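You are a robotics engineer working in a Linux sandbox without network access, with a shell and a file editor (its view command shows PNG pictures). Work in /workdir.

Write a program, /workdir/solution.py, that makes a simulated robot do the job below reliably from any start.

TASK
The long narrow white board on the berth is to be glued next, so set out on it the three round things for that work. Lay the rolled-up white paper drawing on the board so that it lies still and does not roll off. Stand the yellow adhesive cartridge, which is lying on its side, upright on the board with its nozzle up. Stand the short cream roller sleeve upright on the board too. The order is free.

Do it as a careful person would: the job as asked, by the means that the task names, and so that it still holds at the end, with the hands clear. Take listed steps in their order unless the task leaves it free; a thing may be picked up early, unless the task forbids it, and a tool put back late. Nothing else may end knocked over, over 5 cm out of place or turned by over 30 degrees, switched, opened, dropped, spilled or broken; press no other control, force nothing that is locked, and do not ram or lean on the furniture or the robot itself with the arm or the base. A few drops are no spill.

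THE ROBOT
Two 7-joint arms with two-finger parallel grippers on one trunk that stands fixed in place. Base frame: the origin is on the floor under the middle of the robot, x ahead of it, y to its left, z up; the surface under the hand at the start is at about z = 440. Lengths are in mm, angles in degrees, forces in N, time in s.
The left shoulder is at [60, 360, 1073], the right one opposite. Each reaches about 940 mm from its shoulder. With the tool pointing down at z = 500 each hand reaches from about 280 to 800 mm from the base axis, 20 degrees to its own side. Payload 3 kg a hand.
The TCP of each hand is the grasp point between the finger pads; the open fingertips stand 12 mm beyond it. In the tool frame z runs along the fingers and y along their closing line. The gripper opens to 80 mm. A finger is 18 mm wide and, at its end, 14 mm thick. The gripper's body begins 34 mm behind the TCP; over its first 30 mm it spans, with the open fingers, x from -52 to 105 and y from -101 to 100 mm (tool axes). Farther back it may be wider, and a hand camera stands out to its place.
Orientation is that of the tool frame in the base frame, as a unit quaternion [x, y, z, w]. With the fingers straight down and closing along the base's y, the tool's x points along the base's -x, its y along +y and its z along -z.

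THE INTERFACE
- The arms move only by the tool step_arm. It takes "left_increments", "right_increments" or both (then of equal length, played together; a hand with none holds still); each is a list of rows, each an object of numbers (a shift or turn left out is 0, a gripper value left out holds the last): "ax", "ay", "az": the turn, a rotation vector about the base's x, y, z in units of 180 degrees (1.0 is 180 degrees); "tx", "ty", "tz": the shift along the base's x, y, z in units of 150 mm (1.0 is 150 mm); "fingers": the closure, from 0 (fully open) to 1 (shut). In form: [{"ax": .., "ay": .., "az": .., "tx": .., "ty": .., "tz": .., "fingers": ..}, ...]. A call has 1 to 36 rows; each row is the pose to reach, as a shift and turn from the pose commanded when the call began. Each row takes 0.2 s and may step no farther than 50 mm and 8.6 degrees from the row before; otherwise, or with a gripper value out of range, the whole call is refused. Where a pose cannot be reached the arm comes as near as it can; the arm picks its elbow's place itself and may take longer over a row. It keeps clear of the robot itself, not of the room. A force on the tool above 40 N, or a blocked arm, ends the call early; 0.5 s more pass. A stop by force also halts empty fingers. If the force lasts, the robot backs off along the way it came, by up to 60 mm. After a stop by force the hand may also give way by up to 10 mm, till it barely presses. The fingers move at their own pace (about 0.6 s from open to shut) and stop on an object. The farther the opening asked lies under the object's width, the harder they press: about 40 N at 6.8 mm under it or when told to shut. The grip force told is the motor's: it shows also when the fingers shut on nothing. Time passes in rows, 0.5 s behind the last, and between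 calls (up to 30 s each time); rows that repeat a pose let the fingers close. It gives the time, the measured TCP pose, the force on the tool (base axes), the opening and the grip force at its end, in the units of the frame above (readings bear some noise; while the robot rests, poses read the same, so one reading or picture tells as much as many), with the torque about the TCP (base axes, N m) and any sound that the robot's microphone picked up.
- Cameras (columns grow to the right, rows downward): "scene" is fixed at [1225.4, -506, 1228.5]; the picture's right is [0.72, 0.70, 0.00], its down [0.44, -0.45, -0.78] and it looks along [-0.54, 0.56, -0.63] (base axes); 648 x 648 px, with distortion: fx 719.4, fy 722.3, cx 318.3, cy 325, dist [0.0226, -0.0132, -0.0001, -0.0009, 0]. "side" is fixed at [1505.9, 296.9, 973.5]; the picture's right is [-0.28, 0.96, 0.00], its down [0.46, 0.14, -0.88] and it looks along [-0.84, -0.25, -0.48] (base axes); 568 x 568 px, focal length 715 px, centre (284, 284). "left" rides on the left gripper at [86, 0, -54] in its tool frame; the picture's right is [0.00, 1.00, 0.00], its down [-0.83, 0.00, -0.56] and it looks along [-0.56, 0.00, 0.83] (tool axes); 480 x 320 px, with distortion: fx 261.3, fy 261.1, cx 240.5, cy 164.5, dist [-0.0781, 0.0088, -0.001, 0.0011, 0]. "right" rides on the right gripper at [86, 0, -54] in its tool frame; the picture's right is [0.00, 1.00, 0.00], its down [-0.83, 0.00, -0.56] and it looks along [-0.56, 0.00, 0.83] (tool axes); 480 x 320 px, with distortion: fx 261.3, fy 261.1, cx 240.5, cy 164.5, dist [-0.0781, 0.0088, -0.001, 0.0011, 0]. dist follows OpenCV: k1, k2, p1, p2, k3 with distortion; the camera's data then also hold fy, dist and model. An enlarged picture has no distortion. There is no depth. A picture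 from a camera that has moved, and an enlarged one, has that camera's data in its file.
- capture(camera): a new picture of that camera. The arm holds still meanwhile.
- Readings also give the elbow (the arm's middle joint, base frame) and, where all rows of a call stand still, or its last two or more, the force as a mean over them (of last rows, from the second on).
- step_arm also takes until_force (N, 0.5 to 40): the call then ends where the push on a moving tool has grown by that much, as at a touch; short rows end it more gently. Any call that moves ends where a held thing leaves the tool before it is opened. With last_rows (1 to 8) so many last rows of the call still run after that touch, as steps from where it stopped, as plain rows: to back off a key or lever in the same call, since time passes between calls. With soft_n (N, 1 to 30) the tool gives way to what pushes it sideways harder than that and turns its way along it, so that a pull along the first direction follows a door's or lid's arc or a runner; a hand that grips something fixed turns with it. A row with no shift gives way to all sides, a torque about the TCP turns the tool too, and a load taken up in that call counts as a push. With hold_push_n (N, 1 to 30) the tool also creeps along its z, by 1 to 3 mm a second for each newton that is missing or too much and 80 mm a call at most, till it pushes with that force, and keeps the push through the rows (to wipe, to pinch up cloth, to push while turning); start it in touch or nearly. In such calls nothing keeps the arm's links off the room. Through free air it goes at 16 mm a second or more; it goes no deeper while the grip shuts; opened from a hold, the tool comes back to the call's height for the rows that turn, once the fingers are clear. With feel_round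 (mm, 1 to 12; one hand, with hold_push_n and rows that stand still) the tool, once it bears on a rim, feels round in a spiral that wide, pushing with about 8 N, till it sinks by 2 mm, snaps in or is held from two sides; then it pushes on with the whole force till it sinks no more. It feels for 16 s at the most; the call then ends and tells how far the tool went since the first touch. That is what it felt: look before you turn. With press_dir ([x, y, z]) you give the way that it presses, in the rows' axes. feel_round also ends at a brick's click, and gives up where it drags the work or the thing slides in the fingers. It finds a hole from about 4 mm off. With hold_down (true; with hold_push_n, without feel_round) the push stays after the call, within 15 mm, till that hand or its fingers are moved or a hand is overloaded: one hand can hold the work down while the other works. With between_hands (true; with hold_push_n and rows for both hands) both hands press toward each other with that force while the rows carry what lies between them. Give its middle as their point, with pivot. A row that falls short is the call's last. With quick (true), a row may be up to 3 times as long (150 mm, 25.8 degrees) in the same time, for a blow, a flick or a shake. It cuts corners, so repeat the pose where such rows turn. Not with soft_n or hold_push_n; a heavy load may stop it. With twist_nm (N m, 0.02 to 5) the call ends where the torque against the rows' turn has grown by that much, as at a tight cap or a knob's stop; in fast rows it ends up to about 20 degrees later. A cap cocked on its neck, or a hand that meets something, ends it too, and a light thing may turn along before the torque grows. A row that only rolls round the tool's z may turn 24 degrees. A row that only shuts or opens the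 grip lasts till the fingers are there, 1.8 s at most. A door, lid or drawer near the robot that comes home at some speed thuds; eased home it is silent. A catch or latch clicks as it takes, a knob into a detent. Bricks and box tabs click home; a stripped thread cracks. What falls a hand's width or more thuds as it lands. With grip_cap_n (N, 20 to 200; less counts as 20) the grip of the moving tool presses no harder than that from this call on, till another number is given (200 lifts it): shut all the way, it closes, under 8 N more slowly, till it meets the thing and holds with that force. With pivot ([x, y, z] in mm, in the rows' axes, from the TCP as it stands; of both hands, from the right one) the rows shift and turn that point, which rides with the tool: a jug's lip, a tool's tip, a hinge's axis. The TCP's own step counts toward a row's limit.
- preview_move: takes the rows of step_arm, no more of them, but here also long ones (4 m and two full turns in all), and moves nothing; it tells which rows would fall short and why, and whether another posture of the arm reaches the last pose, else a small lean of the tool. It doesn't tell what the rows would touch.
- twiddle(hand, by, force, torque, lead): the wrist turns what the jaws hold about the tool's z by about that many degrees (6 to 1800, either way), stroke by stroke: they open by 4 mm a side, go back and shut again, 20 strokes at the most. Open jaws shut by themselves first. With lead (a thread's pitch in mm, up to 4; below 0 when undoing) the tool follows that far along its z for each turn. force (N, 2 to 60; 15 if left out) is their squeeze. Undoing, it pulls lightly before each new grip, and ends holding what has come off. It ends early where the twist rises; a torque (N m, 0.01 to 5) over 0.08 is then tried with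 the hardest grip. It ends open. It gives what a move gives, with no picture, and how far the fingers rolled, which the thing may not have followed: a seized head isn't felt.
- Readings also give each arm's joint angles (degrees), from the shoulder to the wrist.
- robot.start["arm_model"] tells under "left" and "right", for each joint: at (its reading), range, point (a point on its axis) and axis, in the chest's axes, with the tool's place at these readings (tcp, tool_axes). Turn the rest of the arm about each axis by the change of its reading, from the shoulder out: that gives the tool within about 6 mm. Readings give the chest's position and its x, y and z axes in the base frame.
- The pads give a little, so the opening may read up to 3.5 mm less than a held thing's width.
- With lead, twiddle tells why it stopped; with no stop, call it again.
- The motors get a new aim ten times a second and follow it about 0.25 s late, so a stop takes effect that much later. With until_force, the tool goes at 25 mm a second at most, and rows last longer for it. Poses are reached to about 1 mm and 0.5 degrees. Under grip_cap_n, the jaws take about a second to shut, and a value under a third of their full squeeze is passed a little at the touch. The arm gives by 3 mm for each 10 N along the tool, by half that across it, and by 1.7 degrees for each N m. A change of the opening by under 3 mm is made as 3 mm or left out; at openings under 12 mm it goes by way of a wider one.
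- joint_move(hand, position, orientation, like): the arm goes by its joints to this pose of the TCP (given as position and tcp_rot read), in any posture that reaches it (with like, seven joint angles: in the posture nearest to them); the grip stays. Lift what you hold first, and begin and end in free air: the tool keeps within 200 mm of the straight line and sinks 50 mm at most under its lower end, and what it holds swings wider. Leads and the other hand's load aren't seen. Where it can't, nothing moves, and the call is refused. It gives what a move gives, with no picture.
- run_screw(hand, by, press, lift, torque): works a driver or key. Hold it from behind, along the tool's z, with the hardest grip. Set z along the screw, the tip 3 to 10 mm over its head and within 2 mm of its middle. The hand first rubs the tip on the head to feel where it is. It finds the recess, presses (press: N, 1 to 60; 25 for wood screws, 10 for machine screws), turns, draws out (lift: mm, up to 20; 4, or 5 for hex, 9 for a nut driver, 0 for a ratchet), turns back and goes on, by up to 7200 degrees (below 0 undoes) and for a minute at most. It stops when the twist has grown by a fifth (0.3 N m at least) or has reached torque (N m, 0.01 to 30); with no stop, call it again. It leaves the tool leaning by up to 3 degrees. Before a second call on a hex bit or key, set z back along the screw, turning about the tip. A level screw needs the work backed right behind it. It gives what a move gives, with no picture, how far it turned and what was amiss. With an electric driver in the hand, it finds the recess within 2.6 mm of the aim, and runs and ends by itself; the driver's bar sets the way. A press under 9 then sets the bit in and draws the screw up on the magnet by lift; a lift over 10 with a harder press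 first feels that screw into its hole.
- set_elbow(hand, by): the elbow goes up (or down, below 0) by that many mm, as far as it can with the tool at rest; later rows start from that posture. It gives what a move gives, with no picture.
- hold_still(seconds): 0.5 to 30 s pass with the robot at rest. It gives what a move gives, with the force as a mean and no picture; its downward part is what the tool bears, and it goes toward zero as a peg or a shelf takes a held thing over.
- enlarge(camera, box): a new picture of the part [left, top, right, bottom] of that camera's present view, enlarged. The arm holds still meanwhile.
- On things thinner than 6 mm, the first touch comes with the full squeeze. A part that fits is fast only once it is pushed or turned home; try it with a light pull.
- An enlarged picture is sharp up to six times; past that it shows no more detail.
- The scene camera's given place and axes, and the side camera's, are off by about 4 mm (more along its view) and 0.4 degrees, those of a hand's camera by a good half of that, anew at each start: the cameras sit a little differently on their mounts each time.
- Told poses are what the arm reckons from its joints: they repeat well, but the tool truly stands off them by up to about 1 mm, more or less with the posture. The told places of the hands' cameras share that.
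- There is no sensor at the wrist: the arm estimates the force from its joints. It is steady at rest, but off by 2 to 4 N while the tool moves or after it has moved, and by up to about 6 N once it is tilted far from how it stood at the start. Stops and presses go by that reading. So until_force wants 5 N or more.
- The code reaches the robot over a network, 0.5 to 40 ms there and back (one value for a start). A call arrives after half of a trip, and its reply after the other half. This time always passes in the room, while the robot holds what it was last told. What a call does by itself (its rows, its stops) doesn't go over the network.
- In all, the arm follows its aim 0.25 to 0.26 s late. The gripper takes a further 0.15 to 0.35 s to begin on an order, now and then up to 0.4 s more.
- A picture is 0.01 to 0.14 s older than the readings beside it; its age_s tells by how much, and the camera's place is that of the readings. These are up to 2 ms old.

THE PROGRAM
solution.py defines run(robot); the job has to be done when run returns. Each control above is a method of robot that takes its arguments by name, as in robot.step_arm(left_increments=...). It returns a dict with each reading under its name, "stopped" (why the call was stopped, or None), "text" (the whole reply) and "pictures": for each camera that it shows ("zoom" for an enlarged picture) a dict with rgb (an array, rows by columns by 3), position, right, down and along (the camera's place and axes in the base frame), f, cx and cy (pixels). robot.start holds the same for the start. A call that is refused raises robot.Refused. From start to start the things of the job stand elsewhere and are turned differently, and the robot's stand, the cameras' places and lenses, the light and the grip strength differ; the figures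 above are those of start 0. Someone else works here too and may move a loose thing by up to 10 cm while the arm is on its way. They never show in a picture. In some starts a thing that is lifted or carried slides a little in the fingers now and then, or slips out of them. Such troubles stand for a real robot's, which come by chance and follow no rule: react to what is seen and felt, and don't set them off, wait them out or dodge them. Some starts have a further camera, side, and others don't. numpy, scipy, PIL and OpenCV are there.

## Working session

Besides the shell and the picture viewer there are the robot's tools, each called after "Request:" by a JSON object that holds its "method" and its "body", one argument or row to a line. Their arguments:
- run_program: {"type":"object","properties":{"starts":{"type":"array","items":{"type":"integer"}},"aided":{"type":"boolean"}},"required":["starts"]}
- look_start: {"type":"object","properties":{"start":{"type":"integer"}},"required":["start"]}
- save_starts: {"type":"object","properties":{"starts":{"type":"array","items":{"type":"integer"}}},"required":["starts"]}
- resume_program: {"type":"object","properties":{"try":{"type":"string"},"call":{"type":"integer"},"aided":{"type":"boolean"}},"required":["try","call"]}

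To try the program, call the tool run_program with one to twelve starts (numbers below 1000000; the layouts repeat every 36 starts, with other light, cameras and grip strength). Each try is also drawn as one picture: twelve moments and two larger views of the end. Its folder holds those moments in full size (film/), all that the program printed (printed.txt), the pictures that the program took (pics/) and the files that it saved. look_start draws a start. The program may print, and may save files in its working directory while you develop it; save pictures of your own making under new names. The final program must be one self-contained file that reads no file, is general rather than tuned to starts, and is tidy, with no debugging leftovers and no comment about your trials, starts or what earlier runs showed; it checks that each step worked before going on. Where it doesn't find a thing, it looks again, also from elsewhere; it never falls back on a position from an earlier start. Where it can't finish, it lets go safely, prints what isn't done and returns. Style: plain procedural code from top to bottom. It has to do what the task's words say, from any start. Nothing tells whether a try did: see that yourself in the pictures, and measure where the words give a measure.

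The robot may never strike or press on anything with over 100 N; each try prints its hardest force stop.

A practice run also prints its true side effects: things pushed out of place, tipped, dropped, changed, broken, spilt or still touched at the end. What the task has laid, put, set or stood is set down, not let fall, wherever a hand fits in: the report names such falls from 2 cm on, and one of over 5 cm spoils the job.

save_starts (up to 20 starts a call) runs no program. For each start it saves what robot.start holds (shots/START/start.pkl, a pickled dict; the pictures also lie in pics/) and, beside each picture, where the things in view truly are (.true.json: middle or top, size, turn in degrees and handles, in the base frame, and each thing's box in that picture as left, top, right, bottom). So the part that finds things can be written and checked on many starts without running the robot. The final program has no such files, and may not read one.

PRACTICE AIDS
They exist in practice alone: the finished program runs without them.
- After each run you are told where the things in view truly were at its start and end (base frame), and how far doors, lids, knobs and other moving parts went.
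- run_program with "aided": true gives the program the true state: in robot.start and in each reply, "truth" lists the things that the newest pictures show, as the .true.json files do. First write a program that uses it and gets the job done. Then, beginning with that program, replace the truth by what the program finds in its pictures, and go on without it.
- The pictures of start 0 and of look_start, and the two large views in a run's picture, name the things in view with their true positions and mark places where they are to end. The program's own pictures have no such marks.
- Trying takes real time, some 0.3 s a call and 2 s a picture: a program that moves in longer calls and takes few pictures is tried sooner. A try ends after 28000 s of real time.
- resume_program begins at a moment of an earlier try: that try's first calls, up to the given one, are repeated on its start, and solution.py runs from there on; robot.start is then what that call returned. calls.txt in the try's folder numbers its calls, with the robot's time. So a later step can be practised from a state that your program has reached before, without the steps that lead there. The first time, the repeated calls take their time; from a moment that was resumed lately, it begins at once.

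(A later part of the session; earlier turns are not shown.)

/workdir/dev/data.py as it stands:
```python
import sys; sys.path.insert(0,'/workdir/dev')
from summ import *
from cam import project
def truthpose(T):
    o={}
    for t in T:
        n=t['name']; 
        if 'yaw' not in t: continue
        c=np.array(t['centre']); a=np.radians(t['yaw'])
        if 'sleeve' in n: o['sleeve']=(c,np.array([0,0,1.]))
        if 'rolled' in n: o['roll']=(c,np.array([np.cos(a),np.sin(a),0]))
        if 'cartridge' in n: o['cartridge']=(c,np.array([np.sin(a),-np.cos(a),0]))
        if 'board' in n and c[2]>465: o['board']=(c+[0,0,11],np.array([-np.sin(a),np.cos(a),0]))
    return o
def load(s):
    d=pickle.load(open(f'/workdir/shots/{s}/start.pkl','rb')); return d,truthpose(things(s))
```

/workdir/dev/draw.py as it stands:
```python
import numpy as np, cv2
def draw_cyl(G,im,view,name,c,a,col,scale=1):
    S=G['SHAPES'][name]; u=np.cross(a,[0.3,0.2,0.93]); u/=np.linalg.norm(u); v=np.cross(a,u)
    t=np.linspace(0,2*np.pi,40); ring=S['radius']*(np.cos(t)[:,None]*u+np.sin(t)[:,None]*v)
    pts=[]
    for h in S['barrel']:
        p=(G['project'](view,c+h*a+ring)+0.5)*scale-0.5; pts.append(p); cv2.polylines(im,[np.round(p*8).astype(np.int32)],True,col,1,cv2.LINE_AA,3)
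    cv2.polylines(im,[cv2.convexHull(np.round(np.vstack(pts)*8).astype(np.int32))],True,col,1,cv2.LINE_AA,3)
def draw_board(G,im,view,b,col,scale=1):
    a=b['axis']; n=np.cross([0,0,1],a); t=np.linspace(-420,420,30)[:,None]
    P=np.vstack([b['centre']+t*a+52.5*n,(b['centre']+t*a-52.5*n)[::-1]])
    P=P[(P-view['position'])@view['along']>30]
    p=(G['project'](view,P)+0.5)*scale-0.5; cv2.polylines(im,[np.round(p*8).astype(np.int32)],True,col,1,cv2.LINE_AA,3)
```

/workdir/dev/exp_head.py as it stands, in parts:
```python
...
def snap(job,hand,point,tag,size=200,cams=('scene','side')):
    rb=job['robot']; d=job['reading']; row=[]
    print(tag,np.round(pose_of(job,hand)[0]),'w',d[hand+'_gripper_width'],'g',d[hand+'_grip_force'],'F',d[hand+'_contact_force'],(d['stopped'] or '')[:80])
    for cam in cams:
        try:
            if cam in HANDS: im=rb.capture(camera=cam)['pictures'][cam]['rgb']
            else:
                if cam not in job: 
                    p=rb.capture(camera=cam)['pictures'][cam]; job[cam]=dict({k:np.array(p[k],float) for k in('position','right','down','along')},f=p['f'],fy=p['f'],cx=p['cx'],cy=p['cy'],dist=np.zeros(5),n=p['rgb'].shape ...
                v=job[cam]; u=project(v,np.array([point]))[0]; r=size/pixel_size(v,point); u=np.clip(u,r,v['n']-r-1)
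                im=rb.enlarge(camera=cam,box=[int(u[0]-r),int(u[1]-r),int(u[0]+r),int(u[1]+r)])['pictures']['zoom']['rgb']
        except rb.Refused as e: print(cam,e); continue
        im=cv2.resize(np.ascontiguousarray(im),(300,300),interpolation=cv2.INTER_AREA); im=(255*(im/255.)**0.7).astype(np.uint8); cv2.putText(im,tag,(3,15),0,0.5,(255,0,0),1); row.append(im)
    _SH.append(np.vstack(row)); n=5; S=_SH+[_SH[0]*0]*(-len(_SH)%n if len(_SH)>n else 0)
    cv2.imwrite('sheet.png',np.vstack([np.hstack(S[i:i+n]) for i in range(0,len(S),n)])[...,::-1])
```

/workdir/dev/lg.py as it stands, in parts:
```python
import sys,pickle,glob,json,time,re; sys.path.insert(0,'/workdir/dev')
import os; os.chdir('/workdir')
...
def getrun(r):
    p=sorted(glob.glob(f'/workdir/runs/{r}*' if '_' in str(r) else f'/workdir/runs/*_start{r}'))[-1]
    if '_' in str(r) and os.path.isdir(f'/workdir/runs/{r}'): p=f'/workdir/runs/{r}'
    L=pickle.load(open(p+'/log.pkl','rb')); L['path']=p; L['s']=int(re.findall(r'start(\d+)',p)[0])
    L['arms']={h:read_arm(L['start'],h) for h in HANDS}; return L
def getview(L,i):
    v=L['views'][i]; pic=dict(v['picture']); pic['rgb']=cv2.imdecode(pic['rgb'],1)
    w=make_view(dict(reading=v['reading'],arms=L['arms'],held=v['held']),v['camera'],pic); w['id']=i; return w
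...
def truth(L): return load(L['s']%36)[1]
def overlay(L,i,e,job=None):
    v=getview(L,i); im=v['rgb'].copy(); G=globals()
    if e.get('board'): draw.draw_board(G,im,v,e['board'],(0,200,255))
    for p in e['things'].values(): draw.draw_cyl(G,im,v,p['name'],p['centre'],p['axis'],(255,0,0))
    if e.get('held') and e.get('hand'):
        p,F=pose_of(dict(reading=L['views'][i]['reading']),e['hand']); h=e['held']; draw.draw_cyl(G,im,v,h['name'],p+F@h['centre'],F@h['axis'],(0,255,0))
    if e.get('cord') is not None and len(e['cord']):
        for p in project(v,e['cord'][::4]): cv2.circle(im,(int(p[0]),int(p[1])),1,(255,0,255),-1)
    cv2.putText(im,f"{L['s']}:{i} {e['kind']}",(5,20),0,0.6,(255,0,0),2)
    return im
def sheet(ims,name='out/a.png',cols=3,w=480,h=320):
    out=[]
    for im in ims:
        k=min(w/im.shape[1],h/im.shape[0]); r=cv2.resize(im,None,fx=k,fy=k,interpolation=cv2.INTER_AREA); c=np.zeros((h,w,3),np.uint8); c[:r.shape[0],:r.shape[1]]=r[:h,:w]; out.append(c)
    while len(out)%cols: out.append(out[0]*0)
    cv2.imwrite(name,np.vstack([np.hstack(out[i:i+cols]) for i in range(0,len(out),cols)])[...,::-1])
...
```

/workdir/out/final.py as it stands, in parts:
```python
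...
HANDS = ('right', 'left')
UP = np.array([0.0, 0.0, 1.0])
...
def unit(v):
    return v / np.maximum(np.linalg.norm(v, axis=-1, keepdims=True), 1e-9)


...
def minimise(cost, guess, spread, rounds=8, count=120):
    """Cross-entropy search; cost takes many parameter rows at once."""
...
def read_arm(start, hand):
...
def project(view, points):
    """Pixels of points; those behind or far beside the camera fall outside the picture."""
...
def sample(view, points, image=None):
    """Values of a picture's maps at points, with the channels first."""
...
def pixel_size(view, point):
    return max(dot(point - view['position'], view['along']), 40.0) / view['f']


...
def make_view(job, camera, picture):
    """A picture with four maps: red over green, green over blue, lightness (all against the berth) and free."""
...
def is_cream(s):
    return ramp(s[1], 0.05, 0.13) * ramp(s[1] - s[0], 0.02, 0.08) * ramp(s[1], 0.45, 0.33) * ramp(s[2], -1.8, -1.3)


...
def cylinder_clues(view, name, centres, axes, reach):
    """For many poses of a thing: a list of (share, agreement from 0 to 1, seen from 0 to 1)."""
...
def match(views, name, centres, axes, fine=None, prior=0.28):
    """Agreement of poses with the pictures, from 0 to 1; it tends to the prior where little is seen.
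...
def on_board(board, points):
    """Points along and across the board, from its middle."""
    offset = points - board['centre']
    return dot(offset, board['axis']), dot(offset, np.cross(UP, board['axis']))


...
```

```bash
cd /workdir && cat > dev/t_skew.py <<'EOF'
import sys; sys.path.insert(0,'/workdir/dev')
from lg import *
ims=[]
for s in map(int,sys.argv[1:]):
    d,T=load(s); job=dict(reading=d,arms={h:read_arm(d,h) for h in HANDS},held=None)
    c,a=T['roll']; print(s,np.round(c),np.round(np.degrees(np.arctan2(a[1],a[0]))))
    for cam in('scene','right'):
        v=make_view(job,cam,d['pictures'][cam]); u=project(v,c[None])[0]; r=int(170/pixel_size(v,c))
        im=cv2.getRectSubPix(v['rgb'],(2*r,2*r),(float(u[0]),float(u[1]))); im=cv2.resize(im,(330,330),interpolation=cv2.INTER_CUBIC); cv2.putText(im,f'{s}',(3,15),0,0.6,(255,0,0),2); ims.append(im)
sheet(ims,cols=4,w=330,h=330)
EOF
python3 dev/t_skew.py 0 4 8 15 17 18 23 36
```

```text
0 [ 514. -199.  466.] 145.0
4 [ 424. -392.  465.] 161.0
8 [ 514. -391.  468.] 162.0
15 [ 570. -248.  466.] 174.0
17 [ 510. -143.  464.] 31.0
18 [ 514. -351.  466.] -78.0
23 [ 463. -277.  468.] -175.0
36 [ 494. -185.  466.] 150.0
```

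View /workdir/out/a.png

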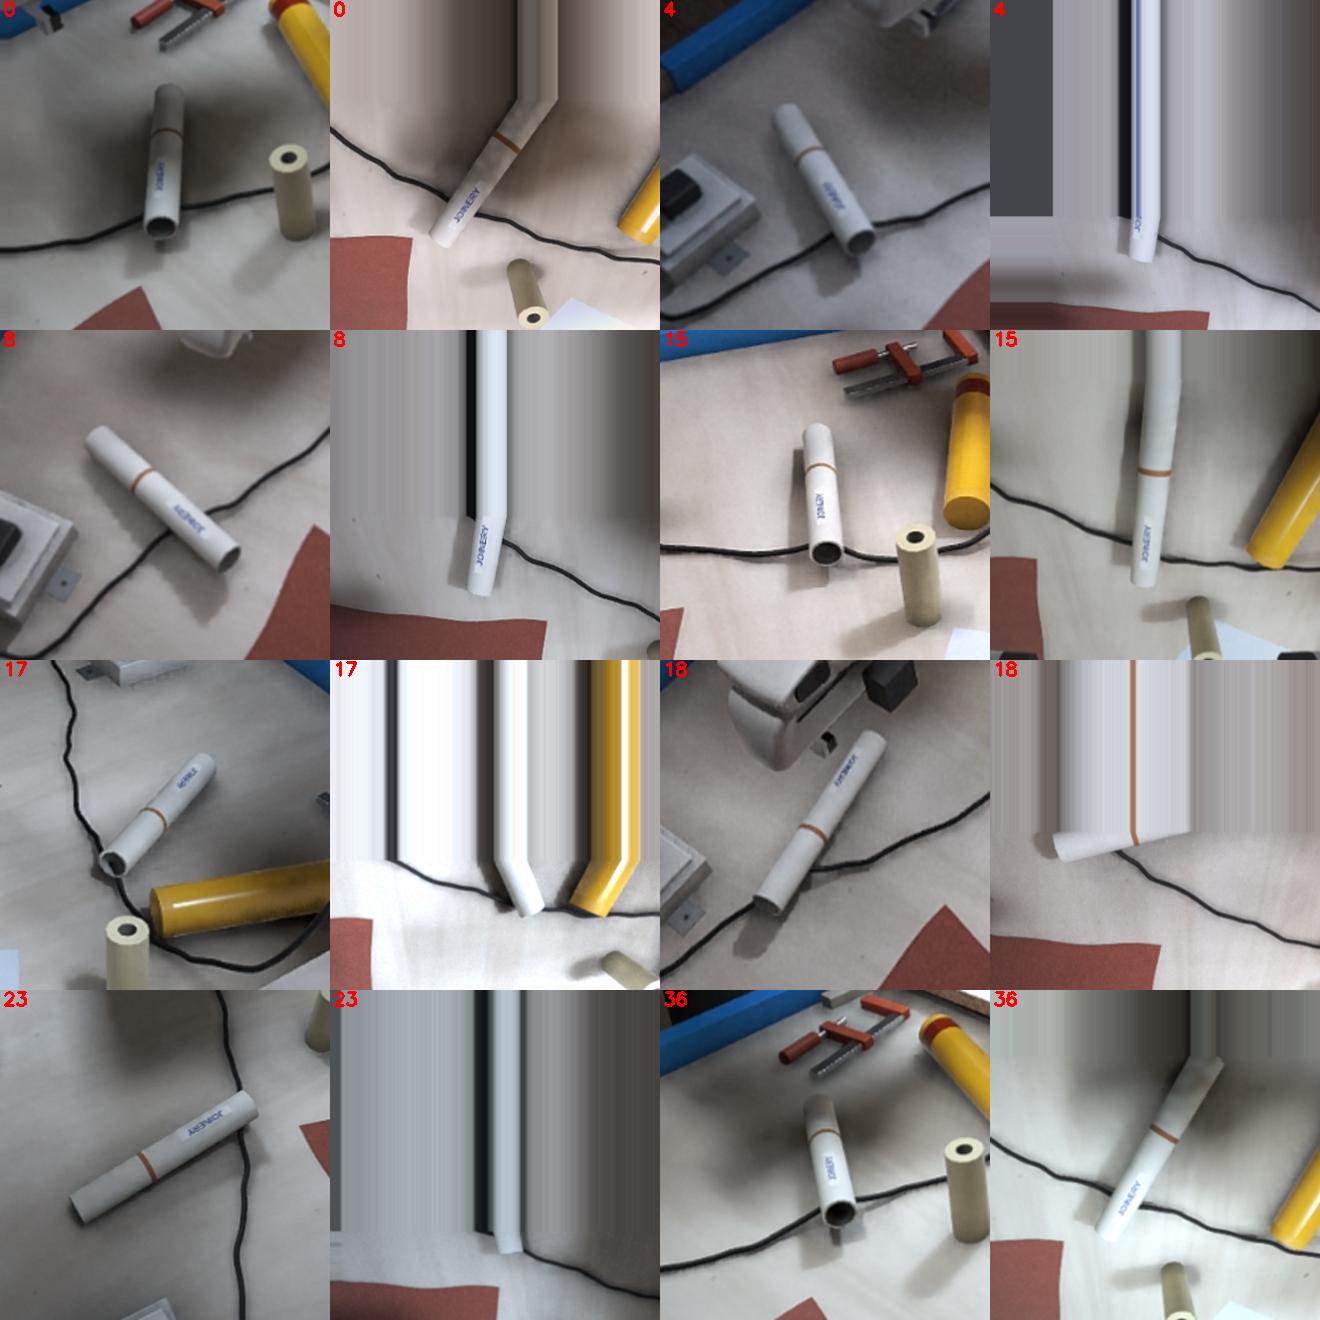

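Request:
{"method": "save_starts", "body": {
  "starts": [1000,1001,1002,1003,1004,1005,1006,1007,1008,1009,1010,1011,1012,1013,1014,1015,1016,1017,1018,1019]
}}

```text
shots/1000: start.pkl, pics/000_scene.true.json, pics/000_right.true.json, pics/000_left.true.json, pics/000_side.true.json
shots/1001: start.pkl, pics/000_scene.true.json, pics/000_right.true.json, pics/000_left.true.json, pics/000_side.true.json
shots/1002: start.pkl, pics/000_scene.true.json, pics/000_right.true.json, pics/000_left.true.json, pics/000_side.true.json
shots/1003: start.pkl, pics/000_scene.true.json, pics/000_right.true.json, pics/000_left.true.json, pics/000_side.true.json
shots/1004: start.pkl, pics/000_scene.true.json, pics/000_right.true.json, pics/000_left.true.json, pics/000_side.true.json
shots/1005: start.pkl, pics/000_scene.true.json, pics/000_right.true.json, pics/000_left.true.json, pics/000_side.true.json
shots/1006: start.pkl, pics/000_scene.true.json, pics/000_right.true.json, pics/000_left.true.json, pics/000_side.true.json
shots/1007: start.pkl, pics/000_scene.true.json, pics/000_right.true.json, pics/000_left.true.json, pics/000_side.true.json
shots/1008: start.pkl, pics/000_scene.true.json, pics/000_right.true.json, pics/000_left.true.json, pics/000_side.true.json
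shots/1009: start.pkl, pics/000_scene.true.json, pics/000_right.true.json, pics/000_left.true.json, pics/000_side.true.json
shots/1010: start.pkl, pics/000_scene.true.json, pics/000_right.true.json, pics/000_left.true.json, pics/000_side.true.json
shots/1011: start.pkl, pics/000_scene.true.json, pics/000_right.true.json, pics/000_left.true.json, pics/000_side.true.json
shots/1012: start.pkl, pics/000_scene.true.json, pics/000_right.true.json, pics/000_left.true.json, pics/000_side.true.json
shots/1013: start.pkl, pics/000_scene.true.json, pics/000_right.true.json, pics/000_left.true.json, pics/000_side.true.json
shots/1014: start.pkl, pics/000_scene.true.json, pics/000_right.true.json, pics/000_left.true.json, pics/000_side.true.json
shots/1015: start.pkl, pics/000_scene.true.json, pics/000_right.true.json, pics/000_left.true.json, pics/000_side.true.json
shots/1016: start.pkl, pics/000_scene.true.json, pics/000_right.true.json, pics/000_left.true.json, pics/000_side.true.json
shots/1017: start.pkl, pics/000_scene.true.json, pics/000_right.true.json, pics/000_left.true.json, pics/000_side.true.json
shots/1018: start.pkl, pics/000_scene.true.json, pics/000_right.true.json, pics/000_left.true.json, pics/000_side.true.json
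shots/1019: start.pkl, pics/000_scene.true.json, pics/000_right.true.json, pics/000_left.true.json, pics/000_side.true.json
```

```bash
cd /workdir && cat dev/summ.py dev/t_see.py dev/t_clue.py dev/pl.sh dev/edit.py; grep -h "w 2[0-4]\." runs/011_start*/printed.txt | awk '{for(i=1;i<=NF;i++) if($i=="w") print $(i+1)}' | sort | uniq -c
```

```text
import pickle,json,glob,os,numpy as np,cv2
S=sorted(int(os.path.basename(p)) for p in glob.glob('shots/*'))
def things(s):
    T=[]
    for f in sorted(glob.glob(f'shots/{s}/pics/*.true.json')):
        for t in json.load(open(f))['things']:
            t.pop('box',None)
            if t not in T: T.append(t)
    return T
if __name__=='__main__':
  for s in S:
    d=pickle.load(open(f'shots/{s}/start.pkl','rb'))
    print(s,list(d['pictures']),d['left_position'],d['right_position'],d['chest position'],d['pictures']['scene']['position'])
    for t in sorted(things(s),key=lambda t:t['name']):
        if any(k in t['name'] for k in('sleeve','board','drawing','cartridge','crate')): print('   ',t['name'][:14],t['centre'],t.get('size'),t.get('yaw'),t.get('tilt'),t.get('foot_top_z'))
        if 'cord' in t['name']: print('    cord',t['corners'])
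import sys,time; sys.path.insert(0,'/workdir/dev')
from data import *
exec(open('/workdir/src/a_base.py').read()+open('/workdir/src/b_see.py').read())
def err(f,T,k):
    if f is None: return '   none        '
    if k not in T: return '   ?           '
    p,a=T[k]; d=f['centre']-p; ang=np.degrees(np.arccos(min(1,abs(f['axis']@a) if k in('board','sleeve') else f['axis']@a)))
    al=d@a; return f"{f['match']:.2f} {al:4.0f}{np.linalg.norm(d-al*a):4.0f}{ang:4.0f}"+('*' if np.linalg.norm(d)>25 or ang>12 else ' ')
if __name__=='__main__':
  for s in S[int(sys.argv[1])::int(sys.argv[2])]:
    d,T=load(s); job=dict(reading=d,arms={h:read_arm(d,h) for h in HANDS}); t0=time.time()
    V=[make_view(job,c,p) for c,p in d['pictures'].items() if c in sys.argv[3].split(',')]
    b=search(job,V,'board'); job['board']=dict(centre=T['board'][0],axis=T['board'][1])
    print(f'{s:2d}',err(b,T,'board'),*['| '+err(search(job,V,k),T,k) for k in SHAPES],f'{time.time()-t0:.1f}s')
import sys; sys.path.insert(0,'/workdir/dev')
from lg import *
np.set_printoptions(precision=2,suppress=True,linewidth=200)
def clues(L,ids,name,c,a):
    c=np.array(c,float); a=unit(np.array(a,float)); vs=[getview(L,i) for i in ids]
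    for v in vs:
        cl=cylinder_clues(v,name,c[None],a[None],v['slack'])
        px=project(v,c+a*np.array([[-30.],[0],[30]])); m=sample(v,c+a*np.array([[-30.],[0],[30]]))
        print(L['s'],v['id'],v['camera'][:5].ljust(5),name[:4],*['%.2f/%.1f'%((g*s).sum()/max(s.sum(),1e-6),s.mean()) for _,g,s in cl],'|',m[:3].T.ravel())
    print('   total %.2f'%match(vs,name,c[None],a[None])[0])
if __name__=='__main__':
    L=getrun('011_start0'); clues(L,[54,55,56,57],'cartridge',[271,171,600],UP); clues(L,[54,55,56,57,31,32],'sleeve',[381,171,502],[.98,.19,0])
    L=getrun('011_start13'); clues(L,[48,49,50,51],'cartridge',[241,415,600],UP)
    L=getrun('011_start43'); n=len(L['views']); clues(L,[n-4,n-3,n-2,n-1],'cartridge',[399,125,600],UP); clues(L,range(36,47),'sleeve',[306,111,534],UP)
#!/bin/bash
# compact log: pl.sh RUN T0 T1
grep -v '^ *$' /workdir/runs/$1/printed.txt | awk -F'[][|]' -v a=$2 -v b=$3 '($2>=a && $2<=b) || $0 !~ /^\[/' | sed -E 's/\|[0-9]+\]/]/; s/, /,/g; s/ q \[[^]]*\]//; s/-0\.0([],])/0\1/g; s/([[,])0\.0([],])/\10\2/g; s/stopped in row ([0-9]+) \((left|right) hand\)/STOP\1/; s/the force on the tool chang.*/force/; s/  +/ /g; s/locate (....)[a-z]* \[([0-9]+)[0-9,]*\] [a-z]*/loc \1 v\2 /' | cut -c1-${4:-150}
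def sub(path, pairs):
    s=open(path).read()
    for a,b in pairs:
        if isinstance(a,tuple):
            i=s.index(a[0]); j=s.index(a[1],i) if a[1] else len(s); s=s[:i]+b+s[j:]
        else:
            assert a in s,(path,a); s=s.replace(a,b)
    open(path,'w').write(s)
      1 20.3
      4 20.8
     18 21.1
     23 21.2
     19 21.5
      1 21.6
     10 21.7
      1 22.0
```

Request:
{"method": "save_starts", "body": {
  "starts": [1020,1021,1022,1023,1024,1025,1026,1027,1028,1029,1030,1031,1032,1033,1034,1035,1036,1037,1038,1039]
}}

```text
shots/1020: start.pkl, pics/000_scene.true.json, pics/000_right.true.json, pics/000_left.true.json, pics/000_side.true.json
shots/1021: start.pkl, pics/000_scene.true.json, pics/000_right.true.json, pics/000_left.true.json, pics/000_side.true.json
shots/1022: start.pkl, pics/000_scene.true.json, pics/000_right.true.json, pics/000_left.true.json, pics/000_side.true.json
shots/1023: start.pkl, pics/000_scene.true.json, pics/000_right.true.json, pics/000_left.true.json, pics/000_side.true.json
shots/1024: start.pkl, pics/000_scene.true.json, pics/000_right.true.json, pics/000_left.true.json, pics/000_side.true.json
shots/1025: start.pkl, pics/000_scene.true.json, pics/000_right.true.json, pics/000_left.true.json, pics/000_side.true.json
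shots/1026: start.pkl, pics/000_scene.true.json, pics/000_right.true.json, pics/000_left.true.json, pics/000_side.true.json
shots/1027: start.pkl, pics/000_scene.true.json, pics/000_right.true.json, pics/000_left.true.json, pics/000_side.true.json
shots/1028: start.pkl, pics/000_scene.true.json, pics/000_right.true.json, pics/000_left.true.json, pics/000_side.true.json
shots/1029: start.pkl, pics/000_scene.true.json, pics/000_right.true.json, pics/000_left.true.json, pics/000_side.true.json
shots/1030: start.pkl, pics/000_scene.true.json, pics/000_right.true.json, pics/000_left.true.json, pics/000_side.true.json
shots/1031: start.pkl, pics/000_scene.true.json, pics/000_right.true.json, pics/000_left.true.json, pics/000_side.true.json
shots/1032: start.pkl, pics/000_scene.true.json, pics/000_right.true.json, pics/000_left.true.json, pics/000_side.true.json
shots/1033: start.pkl, pics/000_scene.true.json, pics/000_right.true.json, pics/000_left.true.json, pics/000_side.true.json
shots/1034: start.pkl, pics/000_scene.true.json, pics/000_right.true.json, pics/000_left.true.json, pics/000_side.true.json
shots/1035: start.pkl, pics/000_scene.true.json, pics/000_right.true.json, pics/000_left.true.json, pics/000_side.true.json
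start 1036: the simulator could not run this start; take another
shots/1037: start.pkl, pics/000_scene.true.json, pics/000_right.true.json, pics/000_left.true.json, pics/000_side.true.json
shots/1038: start.pkl, pics/000_scene.true.json, pics/000_right.true.json, pics/000_left.true.json, pics/000_side.true.json
shots/1039: start.pkl, pics/000_scene.true.json, pics/000_right.true.json, pics/000_left.true.json, pics/000_side.true.json
```

```bash
cd /workdir && cat > dev/t_lay.py <<'EOF'
import sys; sys.path.insert(0,'/workdir/dev')
from lg import *
for s in sorted(SHOTS,key=lambda s:(s%36,s)):
    d,T=load(s)
    if 'board' not in T: print(s,'noboard'); continue
    b=dict(centre=T['board'][0],axis=T['board'][1]*np.sign(T['board'][1]@T['board'][0]))
    f=lambda k:(f"{np.round(on_board(b,T[k][0])).astype(int).tolist()} z{T[k][0][2]:.0f}"+('' if k=='sleeve' else f" {np.degrees(np.arctan2(T[k][1][1],T[k][1][0])):.0f}")) if k in T else '?'
    print(f'{s%36:2d} {s:5d}',np.round(b['centre'][:2]).astype(int),'S' if 'side' in d['pictures'] else '-','R',f('roll'),'S',f('sleeve'),'C',f('cartridge'))
EOF
sleep 20; python3 dev/t_lay.py
```

```text
 0     0 [650 186] S R [-163, -375] z466 145 S [-8, -337] z490 C [-173, -154] z463 162
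 0    36 [650 186] S R [-181, -359] z466 150 S [-8, -337] z490 C [-173, -154] z463 162
 0  1008 [650 186] S R [-181, -358] z466 150 S [-8, -337] z490 C [-173, -154] z463 162
 1     1 [650 136] S R [-345, -365] z456 -22 S [-6, -320] z490 C [-173, -154] z463 162
 1  1009 [650 136] S R [-345, -365] z456 -22 S [-6, -320] z490 C [-173, -154] z463 162
 2     2 [700 136] S R [-258, -476] z456 13 S [5, -341] z490 C [-173, -154] z463 162
 2  1010 [700 136] S R [-258, -470] z456 13 S [5, -341] z490 C [-173, -154] z463 162
 3     3 [700 186] S R [-388, -431] z456 -73 S [-9, -337] z490 C [-173, -154] z463 162
 3  1011 [700 186] S R [-388, -431] z456 -73 S [-9, -337] z490 C [-173, -154] z463 162
 4     4 [650 136] S R [-262, -511] z465 161 S [7, -316] z490 C [-173, -154] z463 162
 4  1012 [650 136] S R [-265, -513] z466 161 S [7, -316] z490 C [-173, -154] z463 162
 5     5 [650 136] S R [-259, -513] z456 95 S [14, -317] z490 C [-173, -154] z463 162
 5  1013 [650 136] S R [-258, -513] z456 95 S [14, -317] z490 C [-173, -154] z463 162
 6     6 [650 136] S R [-176, -341] z456 74 S [2, -282] z490 C [-173, -154] z463 162
 6  1014 [650 136] S R [-176, -341] z456 74 S [2, -282] z490 C [-173, -154] z463 162
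 7     7 [700 136] S R [-215, -365] z456 113 S [-8, -385] z490 C [-173, -154] z463 162
 7    43 [700 136] S R [-214, -363] z456 114 S [-8, -385] z490 C [-173, -154] z463 162
 7  1015 [700 136] S R [-214, -364] z456 114 S [-8, -385] z490 C [-173, -154] z463 162
 8     8 [700 136] S R [-222, -513] z468 162 S [-9, -318] z490 C [-173, -154] z463 162
 8  1016 [700 136] S R [-225, -512] z467 160 S [-9, -318] z490 C [-173, -154] z463 162
 9     9 [700 136] S R [-472, -442] z456 90 S [9, -376] z490 C [-173, -154] z463 162
 9  1017 [700 136] S R [-472, -442] z456 91 S [9, -376] z490 C [-173, -154] z463 162
10    10 [700  86] S R [-367, -437] z456 -2 S [-6, -262] z490 C [-173, -154] z463 162
10  1018 [700  86] S R [-367, -437] z456 -2 S [-6, -262] z490 C [-173, -154] z463 162
11    11 [700 136] S R [-295, -397] z456 -70 S [1, -238] z490 C [-173, -154] z463 162
11  1019 [700 136] S R [-295, -397] z456 -71 S [1, -238] z490 C [-173, -154] z463 162
12    12 [650 136] S R [-278, -457] z456 -72 S [15, -169] z490 C [-173, -154] z463 162
12  1020 [650 136] S R [-278, -457] z456 -72 S [15, -169] z490 C [-173, -154] z463 162
13    13 [399 591] S R [-381, -421] z456 128 S [22, -148] z490 C [-173, -154] z463 -153
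13    49 [399 591] S R [-381, -421] z456 128 S [22, -148] z490 C [-173, -154] z463 -153
13  1021 [399 591] S R [-381, -421] z456 128 S [22, -148] z490 C [-173, -154] z463 -153
14    14 [700 186] S R [-184, -336] z456 55 S [-7, -251] z490 C [-173, -154] z463 162
14  1022 [700 186] S R [-184, -336] z456 55 S [-7, -251] z490 C [-173, -154] z463 162
15    15 [700  86] S R [-153, -324] z466 174 S [25, -273] z490 C [-173, -154] z463 162
15  1023 [700  86] S R [-154, -324] z466 174 S [25, -273] z490 C [-173, -154] z463 162
16    16 [650 186] S R [-315, -403] z456 -11 S [6, -293] z490 C [-173, -154] z463 162
16  1024 [650 186] S R [-315, -403] z456 -11 S [6, -293] z490 C [-173, -154] z463 162
17    17 [650 186] S R [-163, -318] z464 31 S [18, -129] z490 C [-173, -154] z463 162
17  1025 [650 186] S R [-162, -315] z469 32 S [18, -129] z490 C [-173, -154] z463 162
18    18 [700 136] S R [-220, -473] z466 -78 S [18, -185] z490 C [-173, -154] z463 162
18  1026 [700 136] S R [-222, -471] z466 -78 S [18, -185] z490 C [-173, -154] z463 162
19    19 [650 136] S R [-318, -410] z456 158 S [18, -121] z490 C [-173, -154] z463 162
19  1027 [650 136] S R [-318, -410] z456 158 S [18, -121] z490 C [-173, -154] z463 162
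20    56 [650 136] S R [-169, -391] z467 155 S [19, -212] z490 C [-173, -154] z463 162
20  1028 [650 136] S R [-179, -380] z466 160 S [19, -212] z490 C [-173, -154] z463 162
21    21 [650 186] S R [-367, -392] z456 30 S [24, -423] z490 C [-173, -154] z463 162
21  1029 [650 186] S R [-367, -392] z456 31 S [24, -423] z490 C [-173, -154] z463 162
22    22 [650 136] S R [-249, -412] z456 123 S [18, -294] z490 C [-173, -154] z463 162
22  1030 [650 136] S R [-255, -414] z456 123 S [18, -294] z490 C [-173, -154] z463 162
23    23 [650 186] S R [-219, -449] z468 -175 S [18, -403] z490 C [-173, -154] z463 162
23  1031 [650 186] S R [-242, -421] z466 -169 S [18, -403] z490 C [-173, -154] z463 162
24    60 [650  86] S R [-268, -471] z456 -74 S [28, -141] z490 C [-173, -154] z463 162
24  1032 [650  86] S R [-268, -471] z456 -74 S [28, -141] z490 C [-173, -154] z463 162
25    25 [650 136] S R [-325, -392] z456 49 S [7, -327] z490 C [-173, -154] z463 162
25  1033 [650 136] S R [-325, -392] z456 49 S [7, -327] z490 C [-173, -154] z463 162
26    26 [650 136] S R [-286, -422] z456 -84 S [16, -403] z490 C [-173, -154] z463 162
26  1034 [650 136] S R [-286, -422] z456 -83 S [16, -403] z490 C [-173, -154] z463 162
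27    27 [650  86] S R [-281, -405] z456 -16 S [1, -329] z490 C [-173, -154] z463 162
27  1035 [650  86] S R [-281, -405] z456 -16 S [1, -329] z490 C [-173, -154] z463 162
28    28 [700 136] S R [-200, -382] z456 -165 S [17, -251] z490 C [-173, -154] z463 162
28  1000 [700 136] S R [-200, -382] z456 -165 S [17, -251] z490 C [-173, -154] z463 162
29  1001 [650  86] S R [-155, -336] z461 -13 S [34, -186] z490 C [-173, -154] z463 162
29  1037 [650  86] S R [-158, -337] z461 -11 S [34, -186] z490 C [-173, -154] z463 162
30    30 [650 136] S R [-303, -440] z456 55 S [17, -211] z490 C [-173, -154] z463 162
30  1002 [650 136] S R [-303, -440] z456 55 S [17, -211] z490 C [-173, -154] z463 162
30  1038 [650 136] S R [-303, -440] z456 55 S [17, -211] z490 C [-173, -154] z463 162
31    31 [650 136] S R [-335, -437] z456 65 S [28, -126] z490 C [-173, -154] z463 162
31  1003 [650 136] S R [-335, -437] z456 65 S [28, -126] z490 C [-173, -154] z463 162
31  1039 [650 136] S R [-335, -437] z456 65 S [28, -126] z490 C [-173, -154] z463 162
32    32 [650 136] S R [-330, -349] z456 -27 S [27, -422] z490 C [-173, -154] z463 162
32  1004 [650 136] S R [-330, -349] z456 -27 S [27, -422] z490 C [-173, -154] z463 162
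33    33 [650 136] S R [-344, -395] z456 104 S [13, -160] z490 C [-173, -154] z463 162
33  1005 [650 136] S R [-344, -395] z456 104 S [13, -160] z490 C [-173, -154] z463 162
34    34 [650 136] S R [-368, -433] z456 29 S [-10, -319] z490 C [-173, -154] z463 162
34  1006 [650 136] S R [-368, -433] z456 29 S [-10, -319] z490 C [-173, -154] z463 162
35    35 [650 136] S R [-309, -421] z456 -146 S [11, -313] z490 C [-173, -154] z463 162
35  1007 [650 136] S R [-309, -421] z456 -146 S [11, -313] z490 C [-173, -154] z463 162
```

```bash
cd /workdir && cat > dev/t_col.py <<'EOF'
import sys; sys.path.insert(0,'/workdir/dev')
from lg import *
rows=[]; ims=[]
def add(tag,v,c):
    pts=c+np.array([[0,0,z] for z in(-20,0,20)],float)+15*unit((v['position']-c)*[1,1,0]); m=sample(v,pts)
    u=project(v,pts)
    if m[3].min()<1: return
    rgb=sample(v,pts,v['rgb'].astype(np.float32)).mean(1); m=m.mean(1)
    rows.append((rgb.mean(),tag,rgb,m,v,c))
for s in SHOTS:
    d,T=load(s); job=dict(reading=d,arms={h:read_arm(d,h) for h in HANDS},held=None)
    if 'sleeve' not in T: continue
    add(f'{s}r',make_view(job,'right',d['pictures']['right']),T['sleeve'][0])
for r in ['011_start0','011_start13','011_start17','011_start43','008_start1']+[f'009_start{s}' for s in(7,9,11,14,32,34)]:
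    L=getrun(r); T=truth(L)
    for i,w in enumerate(L['views'][:22]):
        if w['camera'] in HANDS and not(w['held'] and w['held']['name']=='sleeve'): add(f"{L['s']}:{i}",getview(L,i),T['sleeve'][0])
rows.sort(key=lambda r:r[0])
b=np.array([r[0] for r in rows]); M=np.array([r[3] for r in rows])
for lo,hi in((0,60),(60,100),(100,140),(140,170),(170,190),(190,210),(210,225),(225,240),(240,256)):
    k=(b>=lo)&(b<hi)
    if k.any(): print(lo,hi,k.sum(),'s0',np.round(np.percentile(M[k,0],[10,50,90]),2),'s1',np.round(np.percentile(M[k,1],[10,50,90]),2),'l',np.round(np.percentile(M[k,2],[10,50,90]),2))
rows.sort(key=lambda r:is_cream(r[3]))
for b,tag,rgb,m,v,c in rows[:12]:
    print(tag,np.round(rgb),np.round(m,2),round(float(is_cream(m)),2))
    u=project(v,c[None])[0]; r=int(90/pixel_size(v,c)); im=cv2.resize(cv2.getRectSubPix(v['rgb'],(2*r,2*r),(float(u[0]),float(u[1]))),(200,200)); cv2.putText(im,tag,(3,15),0,0.5,(255,0,0),1); ims.append(im)
print(len(rows)); sheet(ims,cols=6,w=200,h=200)
EOF
python3 dev/t_col.py
```

```text
0 60 1 s0 [0.05 0.05 0.05] s1 [0.17 0.17 0.17] l [-1.03 -1.03 -1.03]
60 100 18 s0 [0.04 0.05 0.06] s1 [0.15 0.16 0.19] l [-0.71 -0.6  -0.52]
100 140 81 s0 [0.04 0.05 0.07] s1 [0.16 0.18 0.2 ] l [-0.52 -0.42 -0.27]
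140 170 18 s0 [0.03 0.04 0.06] s1 [0.16 0.18 0.2 ] l [-0.32 -0.25 -0.12]
1029r [140. 131. 116.] [ 0.03  0.1  -0.28  1.  ] 0.61
43:19 [137. 134. 118.] [ 0.04  0.12 -0.38  1.  ] 0.9
23r [123. 124. 113.] [ 0.03  0.12 -0.35  1.  ] 0.91
1025r [62. 59. 49.] [ 0.05  0.17 -1.03  1.  ] 1.0
1014r [80. 78. 69.] [ 0.06  0.16 -0.8   1.  ] 1.0
1020r [99. 76. 58.] [ 0.06  0.19 -0.71  1.  ] 1.0
27r [86. 83. 73.] [ 0.06  0.19 -0.59  1.  ] 1.0
1024r [90. 83. 69.] [ 0.04  0.15 -0.61  1.  ] 1.0
8r [96. 90. 77.] [ 0.05  0.16 -0.6   1.  ] 1.0
6r [100.  92.  77.] [ 0.05  0.17 -0.56  1.  ] 1.0
13:20 [98. 94. 76.] [ 0.04  0.18 -0.71  1.  ] 1.0
13:19 [99. 96. 78.] [ 0.04  0.17 -0.68  1.  ] 1.0
118
```

View /workdir/out/a.png

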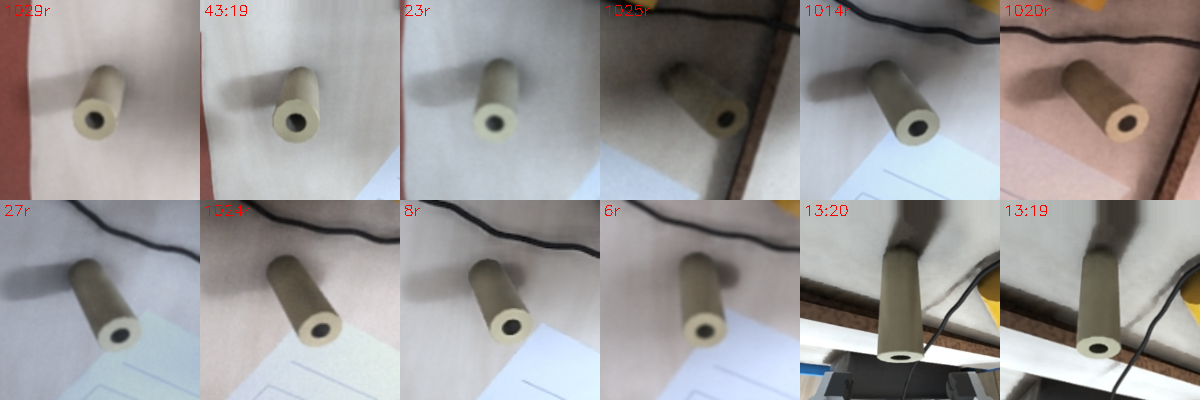

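```bash
cd /workdir && cat > dev/t_cr2.py <<'EOF'
import sys; sys.path.insert(0,'/workdir/dev')
from lg import *
CASES=[('011_start0',[54,55,56,57],'cartridge',[271,171,600],UP),('011_start13',[48,49,50,51],'cartridge',[241,415,600],UP),('011_start43',[-4,-3,-2,-1],'cartridge',[399,125,600],UP),('011_start17',[-4,-3,-2,-1],'cartridge',[276,160,600],UP),
 ('011_start0',[54,55,56,57],'sleeve',[381,171,502],[.98,.19,0]),('011_start13',[48,49,50,51],'sleeve',[179,326,534],UP),('011_start43',[-4,-3,-2,-1],'sleeve',[306,111,534],UP)]
ims=[]; np.set_printoptions(precision=2,suppress=True,linewidth=200)
for r,ids,name,c,a in CASES:
    L=getrun(r); c=np.array(c,float); a=unit(np.array(a,float))
    for i in ids:
        v=getview(L,i%len(L['views'])); 
        f=lambda rows:-match([v],name,c+rows[:,:1]*v['right']+rows[:,1:]*v['down'],np.tile(a,(len(rows),1)))+0.002*np.linalg.norm(rows,axis=1)
        o,_=minimise(f,[0,0],[v['slack']]*2); cc=c+o[0]*v['right']+o[1]*v['down']
        cl=cylinder_clues(v,name,cc[None],a[None],v['slack'])
        if sum(s.mean() for _,g,s in cl)<0.5: continue
        print(L['s'],v['id'],v['camera'][:5].ljust(5),name[:4],np.round(o),'m%.2f'%match([v],name,cc[None],a[None])[0],*['%.2f/%.1f'%((g*s).sum()/max(s.sum(),1e-6),s.mean()) for _,g,s in cl])
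        u=project(v,c[None])[0]; q=int(130/pixel_size(v,c)); im=cv2.resize(cv2.getRectSubPix(v['rgb'],(2*q,2*q),(float(u[0]),float(u[1]))),(170,170)); cv2.putText(im,f"{L['s']}:{v['id']}",(3,15),0,0.5,(255,0,0),1); ims.append(im)
sheet(ims,cols=7,w=170,h=170)
EOF
python3 dev/t_cr2.py
```

```text
0 54 right cart [-15. -20.] m0.45 0.56/0.4 0.15/0.4 0.41/0.6 1.00/0.2 0.00/0.0
0 55 left  cart [-15.  -6.] m0.27 0.42/1.0 0.01/1.0 0.40/1.0 0.00/1.0 0.00/1.0
0 56 scene cart [ 2. -9.] m0.76 1.00/1.0 0.94/1.0 0.97/1.0 0.75/1.0 0.25/1.0
0 57 side  cart [2. 5.] m0.74 0.92/1.0 0.56/1.0 0.84/1.0 1.00/1.0 0.78/1.0
13 49 left  cart [ 15. -11.] m0.35 0.61/0.8 0.02/0.7 0.48/1.0 0.00/1.0 0.00/1.0
13 50 scene cart [ 4. -1.] m0.78 0.99/1.0 0.80/1.0 0.87/1.0 1.00/1.0 0.61/1.0
13 51 side  cart [-1. -2.] m0.73 0.94/1.0 0.54/1.0 0.85/1.0 1.00/1.0 0.34/1.0
43 100 right cart [ -3. -11.] m0.29 0.32/1.0 0.32/1.0 0.49/1.0 0.08/1.0 0.00/1.0
43 101 left  cart [-17.   1.] m0.29 0.43/1.0 0.00/1.0 0.47/1.0 0.00/1.0 0.00/1.0
43 102 scene cart [15. -5.] m0.76 0.92/1.0 0.80/1.0 0.83/1.0 0.95/1.0 0.97/1.0
43 103 side  cart [1. 6.] m0.79 1.00/1.0 0.81/1.0 1.00/1.0 1.00/1.0 0.35/1.0
17 95 right cart [ -4. -18.] m0.35 0.55/0.4 0.21/0.5 0.43/0.7 0.00/0.5 0.00/0.0
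17 96 left  cart [-26.  -4.] m0.27 0.37/1.0 0.16/1.0 0.43/1.0 0.00/1.0 0.00/1.0
17 97 scene cart [-5. -8.] m0.69 0.87/1.0 0.83/1.0 0.86/1.0 0.70/1.0 0.44/1.0
17 98 side  cart [-2.  3.] m0.66 0.70/1.0 0.68/1.0 0.72/1.0 0.97/1.0 0.95/1.0
0 54 right slee [-6. -4.] m0.69 0.79/1.0 0.73/1.0 0.82/1.0 0.00/0.0
0 55 left  slee [ 1. -4.] m0.67 0.79/1.0 0.70/1.0 0.74/1.0 0.00/0.0
0 56 scene slee [ -6. -11.] m0.76 0.97/1.0 0.84/1.0 0.79/1.0 1.00/1.0
0 57 side  slee [ 6. -2.] m0.53 0.51/1.0 0.64/1.0 0.38/1.0 1.00/1.0
13 49 left  slee [-0. -5.] m0.58 0.00/0.0 1.00/0.4 0.69/0.3 0.00/0.0
13 50 scene slee [ 5. -2.] m0.81 0.99/1.0 0.94/1.0 0.99/1.0 1.00/0.8
13 51 side  slee [-1. -4.] m0.79 1.00/1.0 0.94/1.0 0.98/1.0 0.00/0.0
43 100 right slee [-1. -1.] m0.65 0.60/1.0 0.83/1.0 0.56/1.0 1.00/1.0
43 101 left  slee [-3. -6.] m0.45 0.38/1.0 0.53/1.0 0.16/1.0 1.00/1.0
43 102 scene slee [ 15. -11.] m0.78 0.96/1.0 0.88/1.0 0.88/1.0 1.00/1.0
43 103 side  slee [1. 5.] m0.76 0.97/1.0 0.89/1.0 0.91/1.0 0.00/0.0
```

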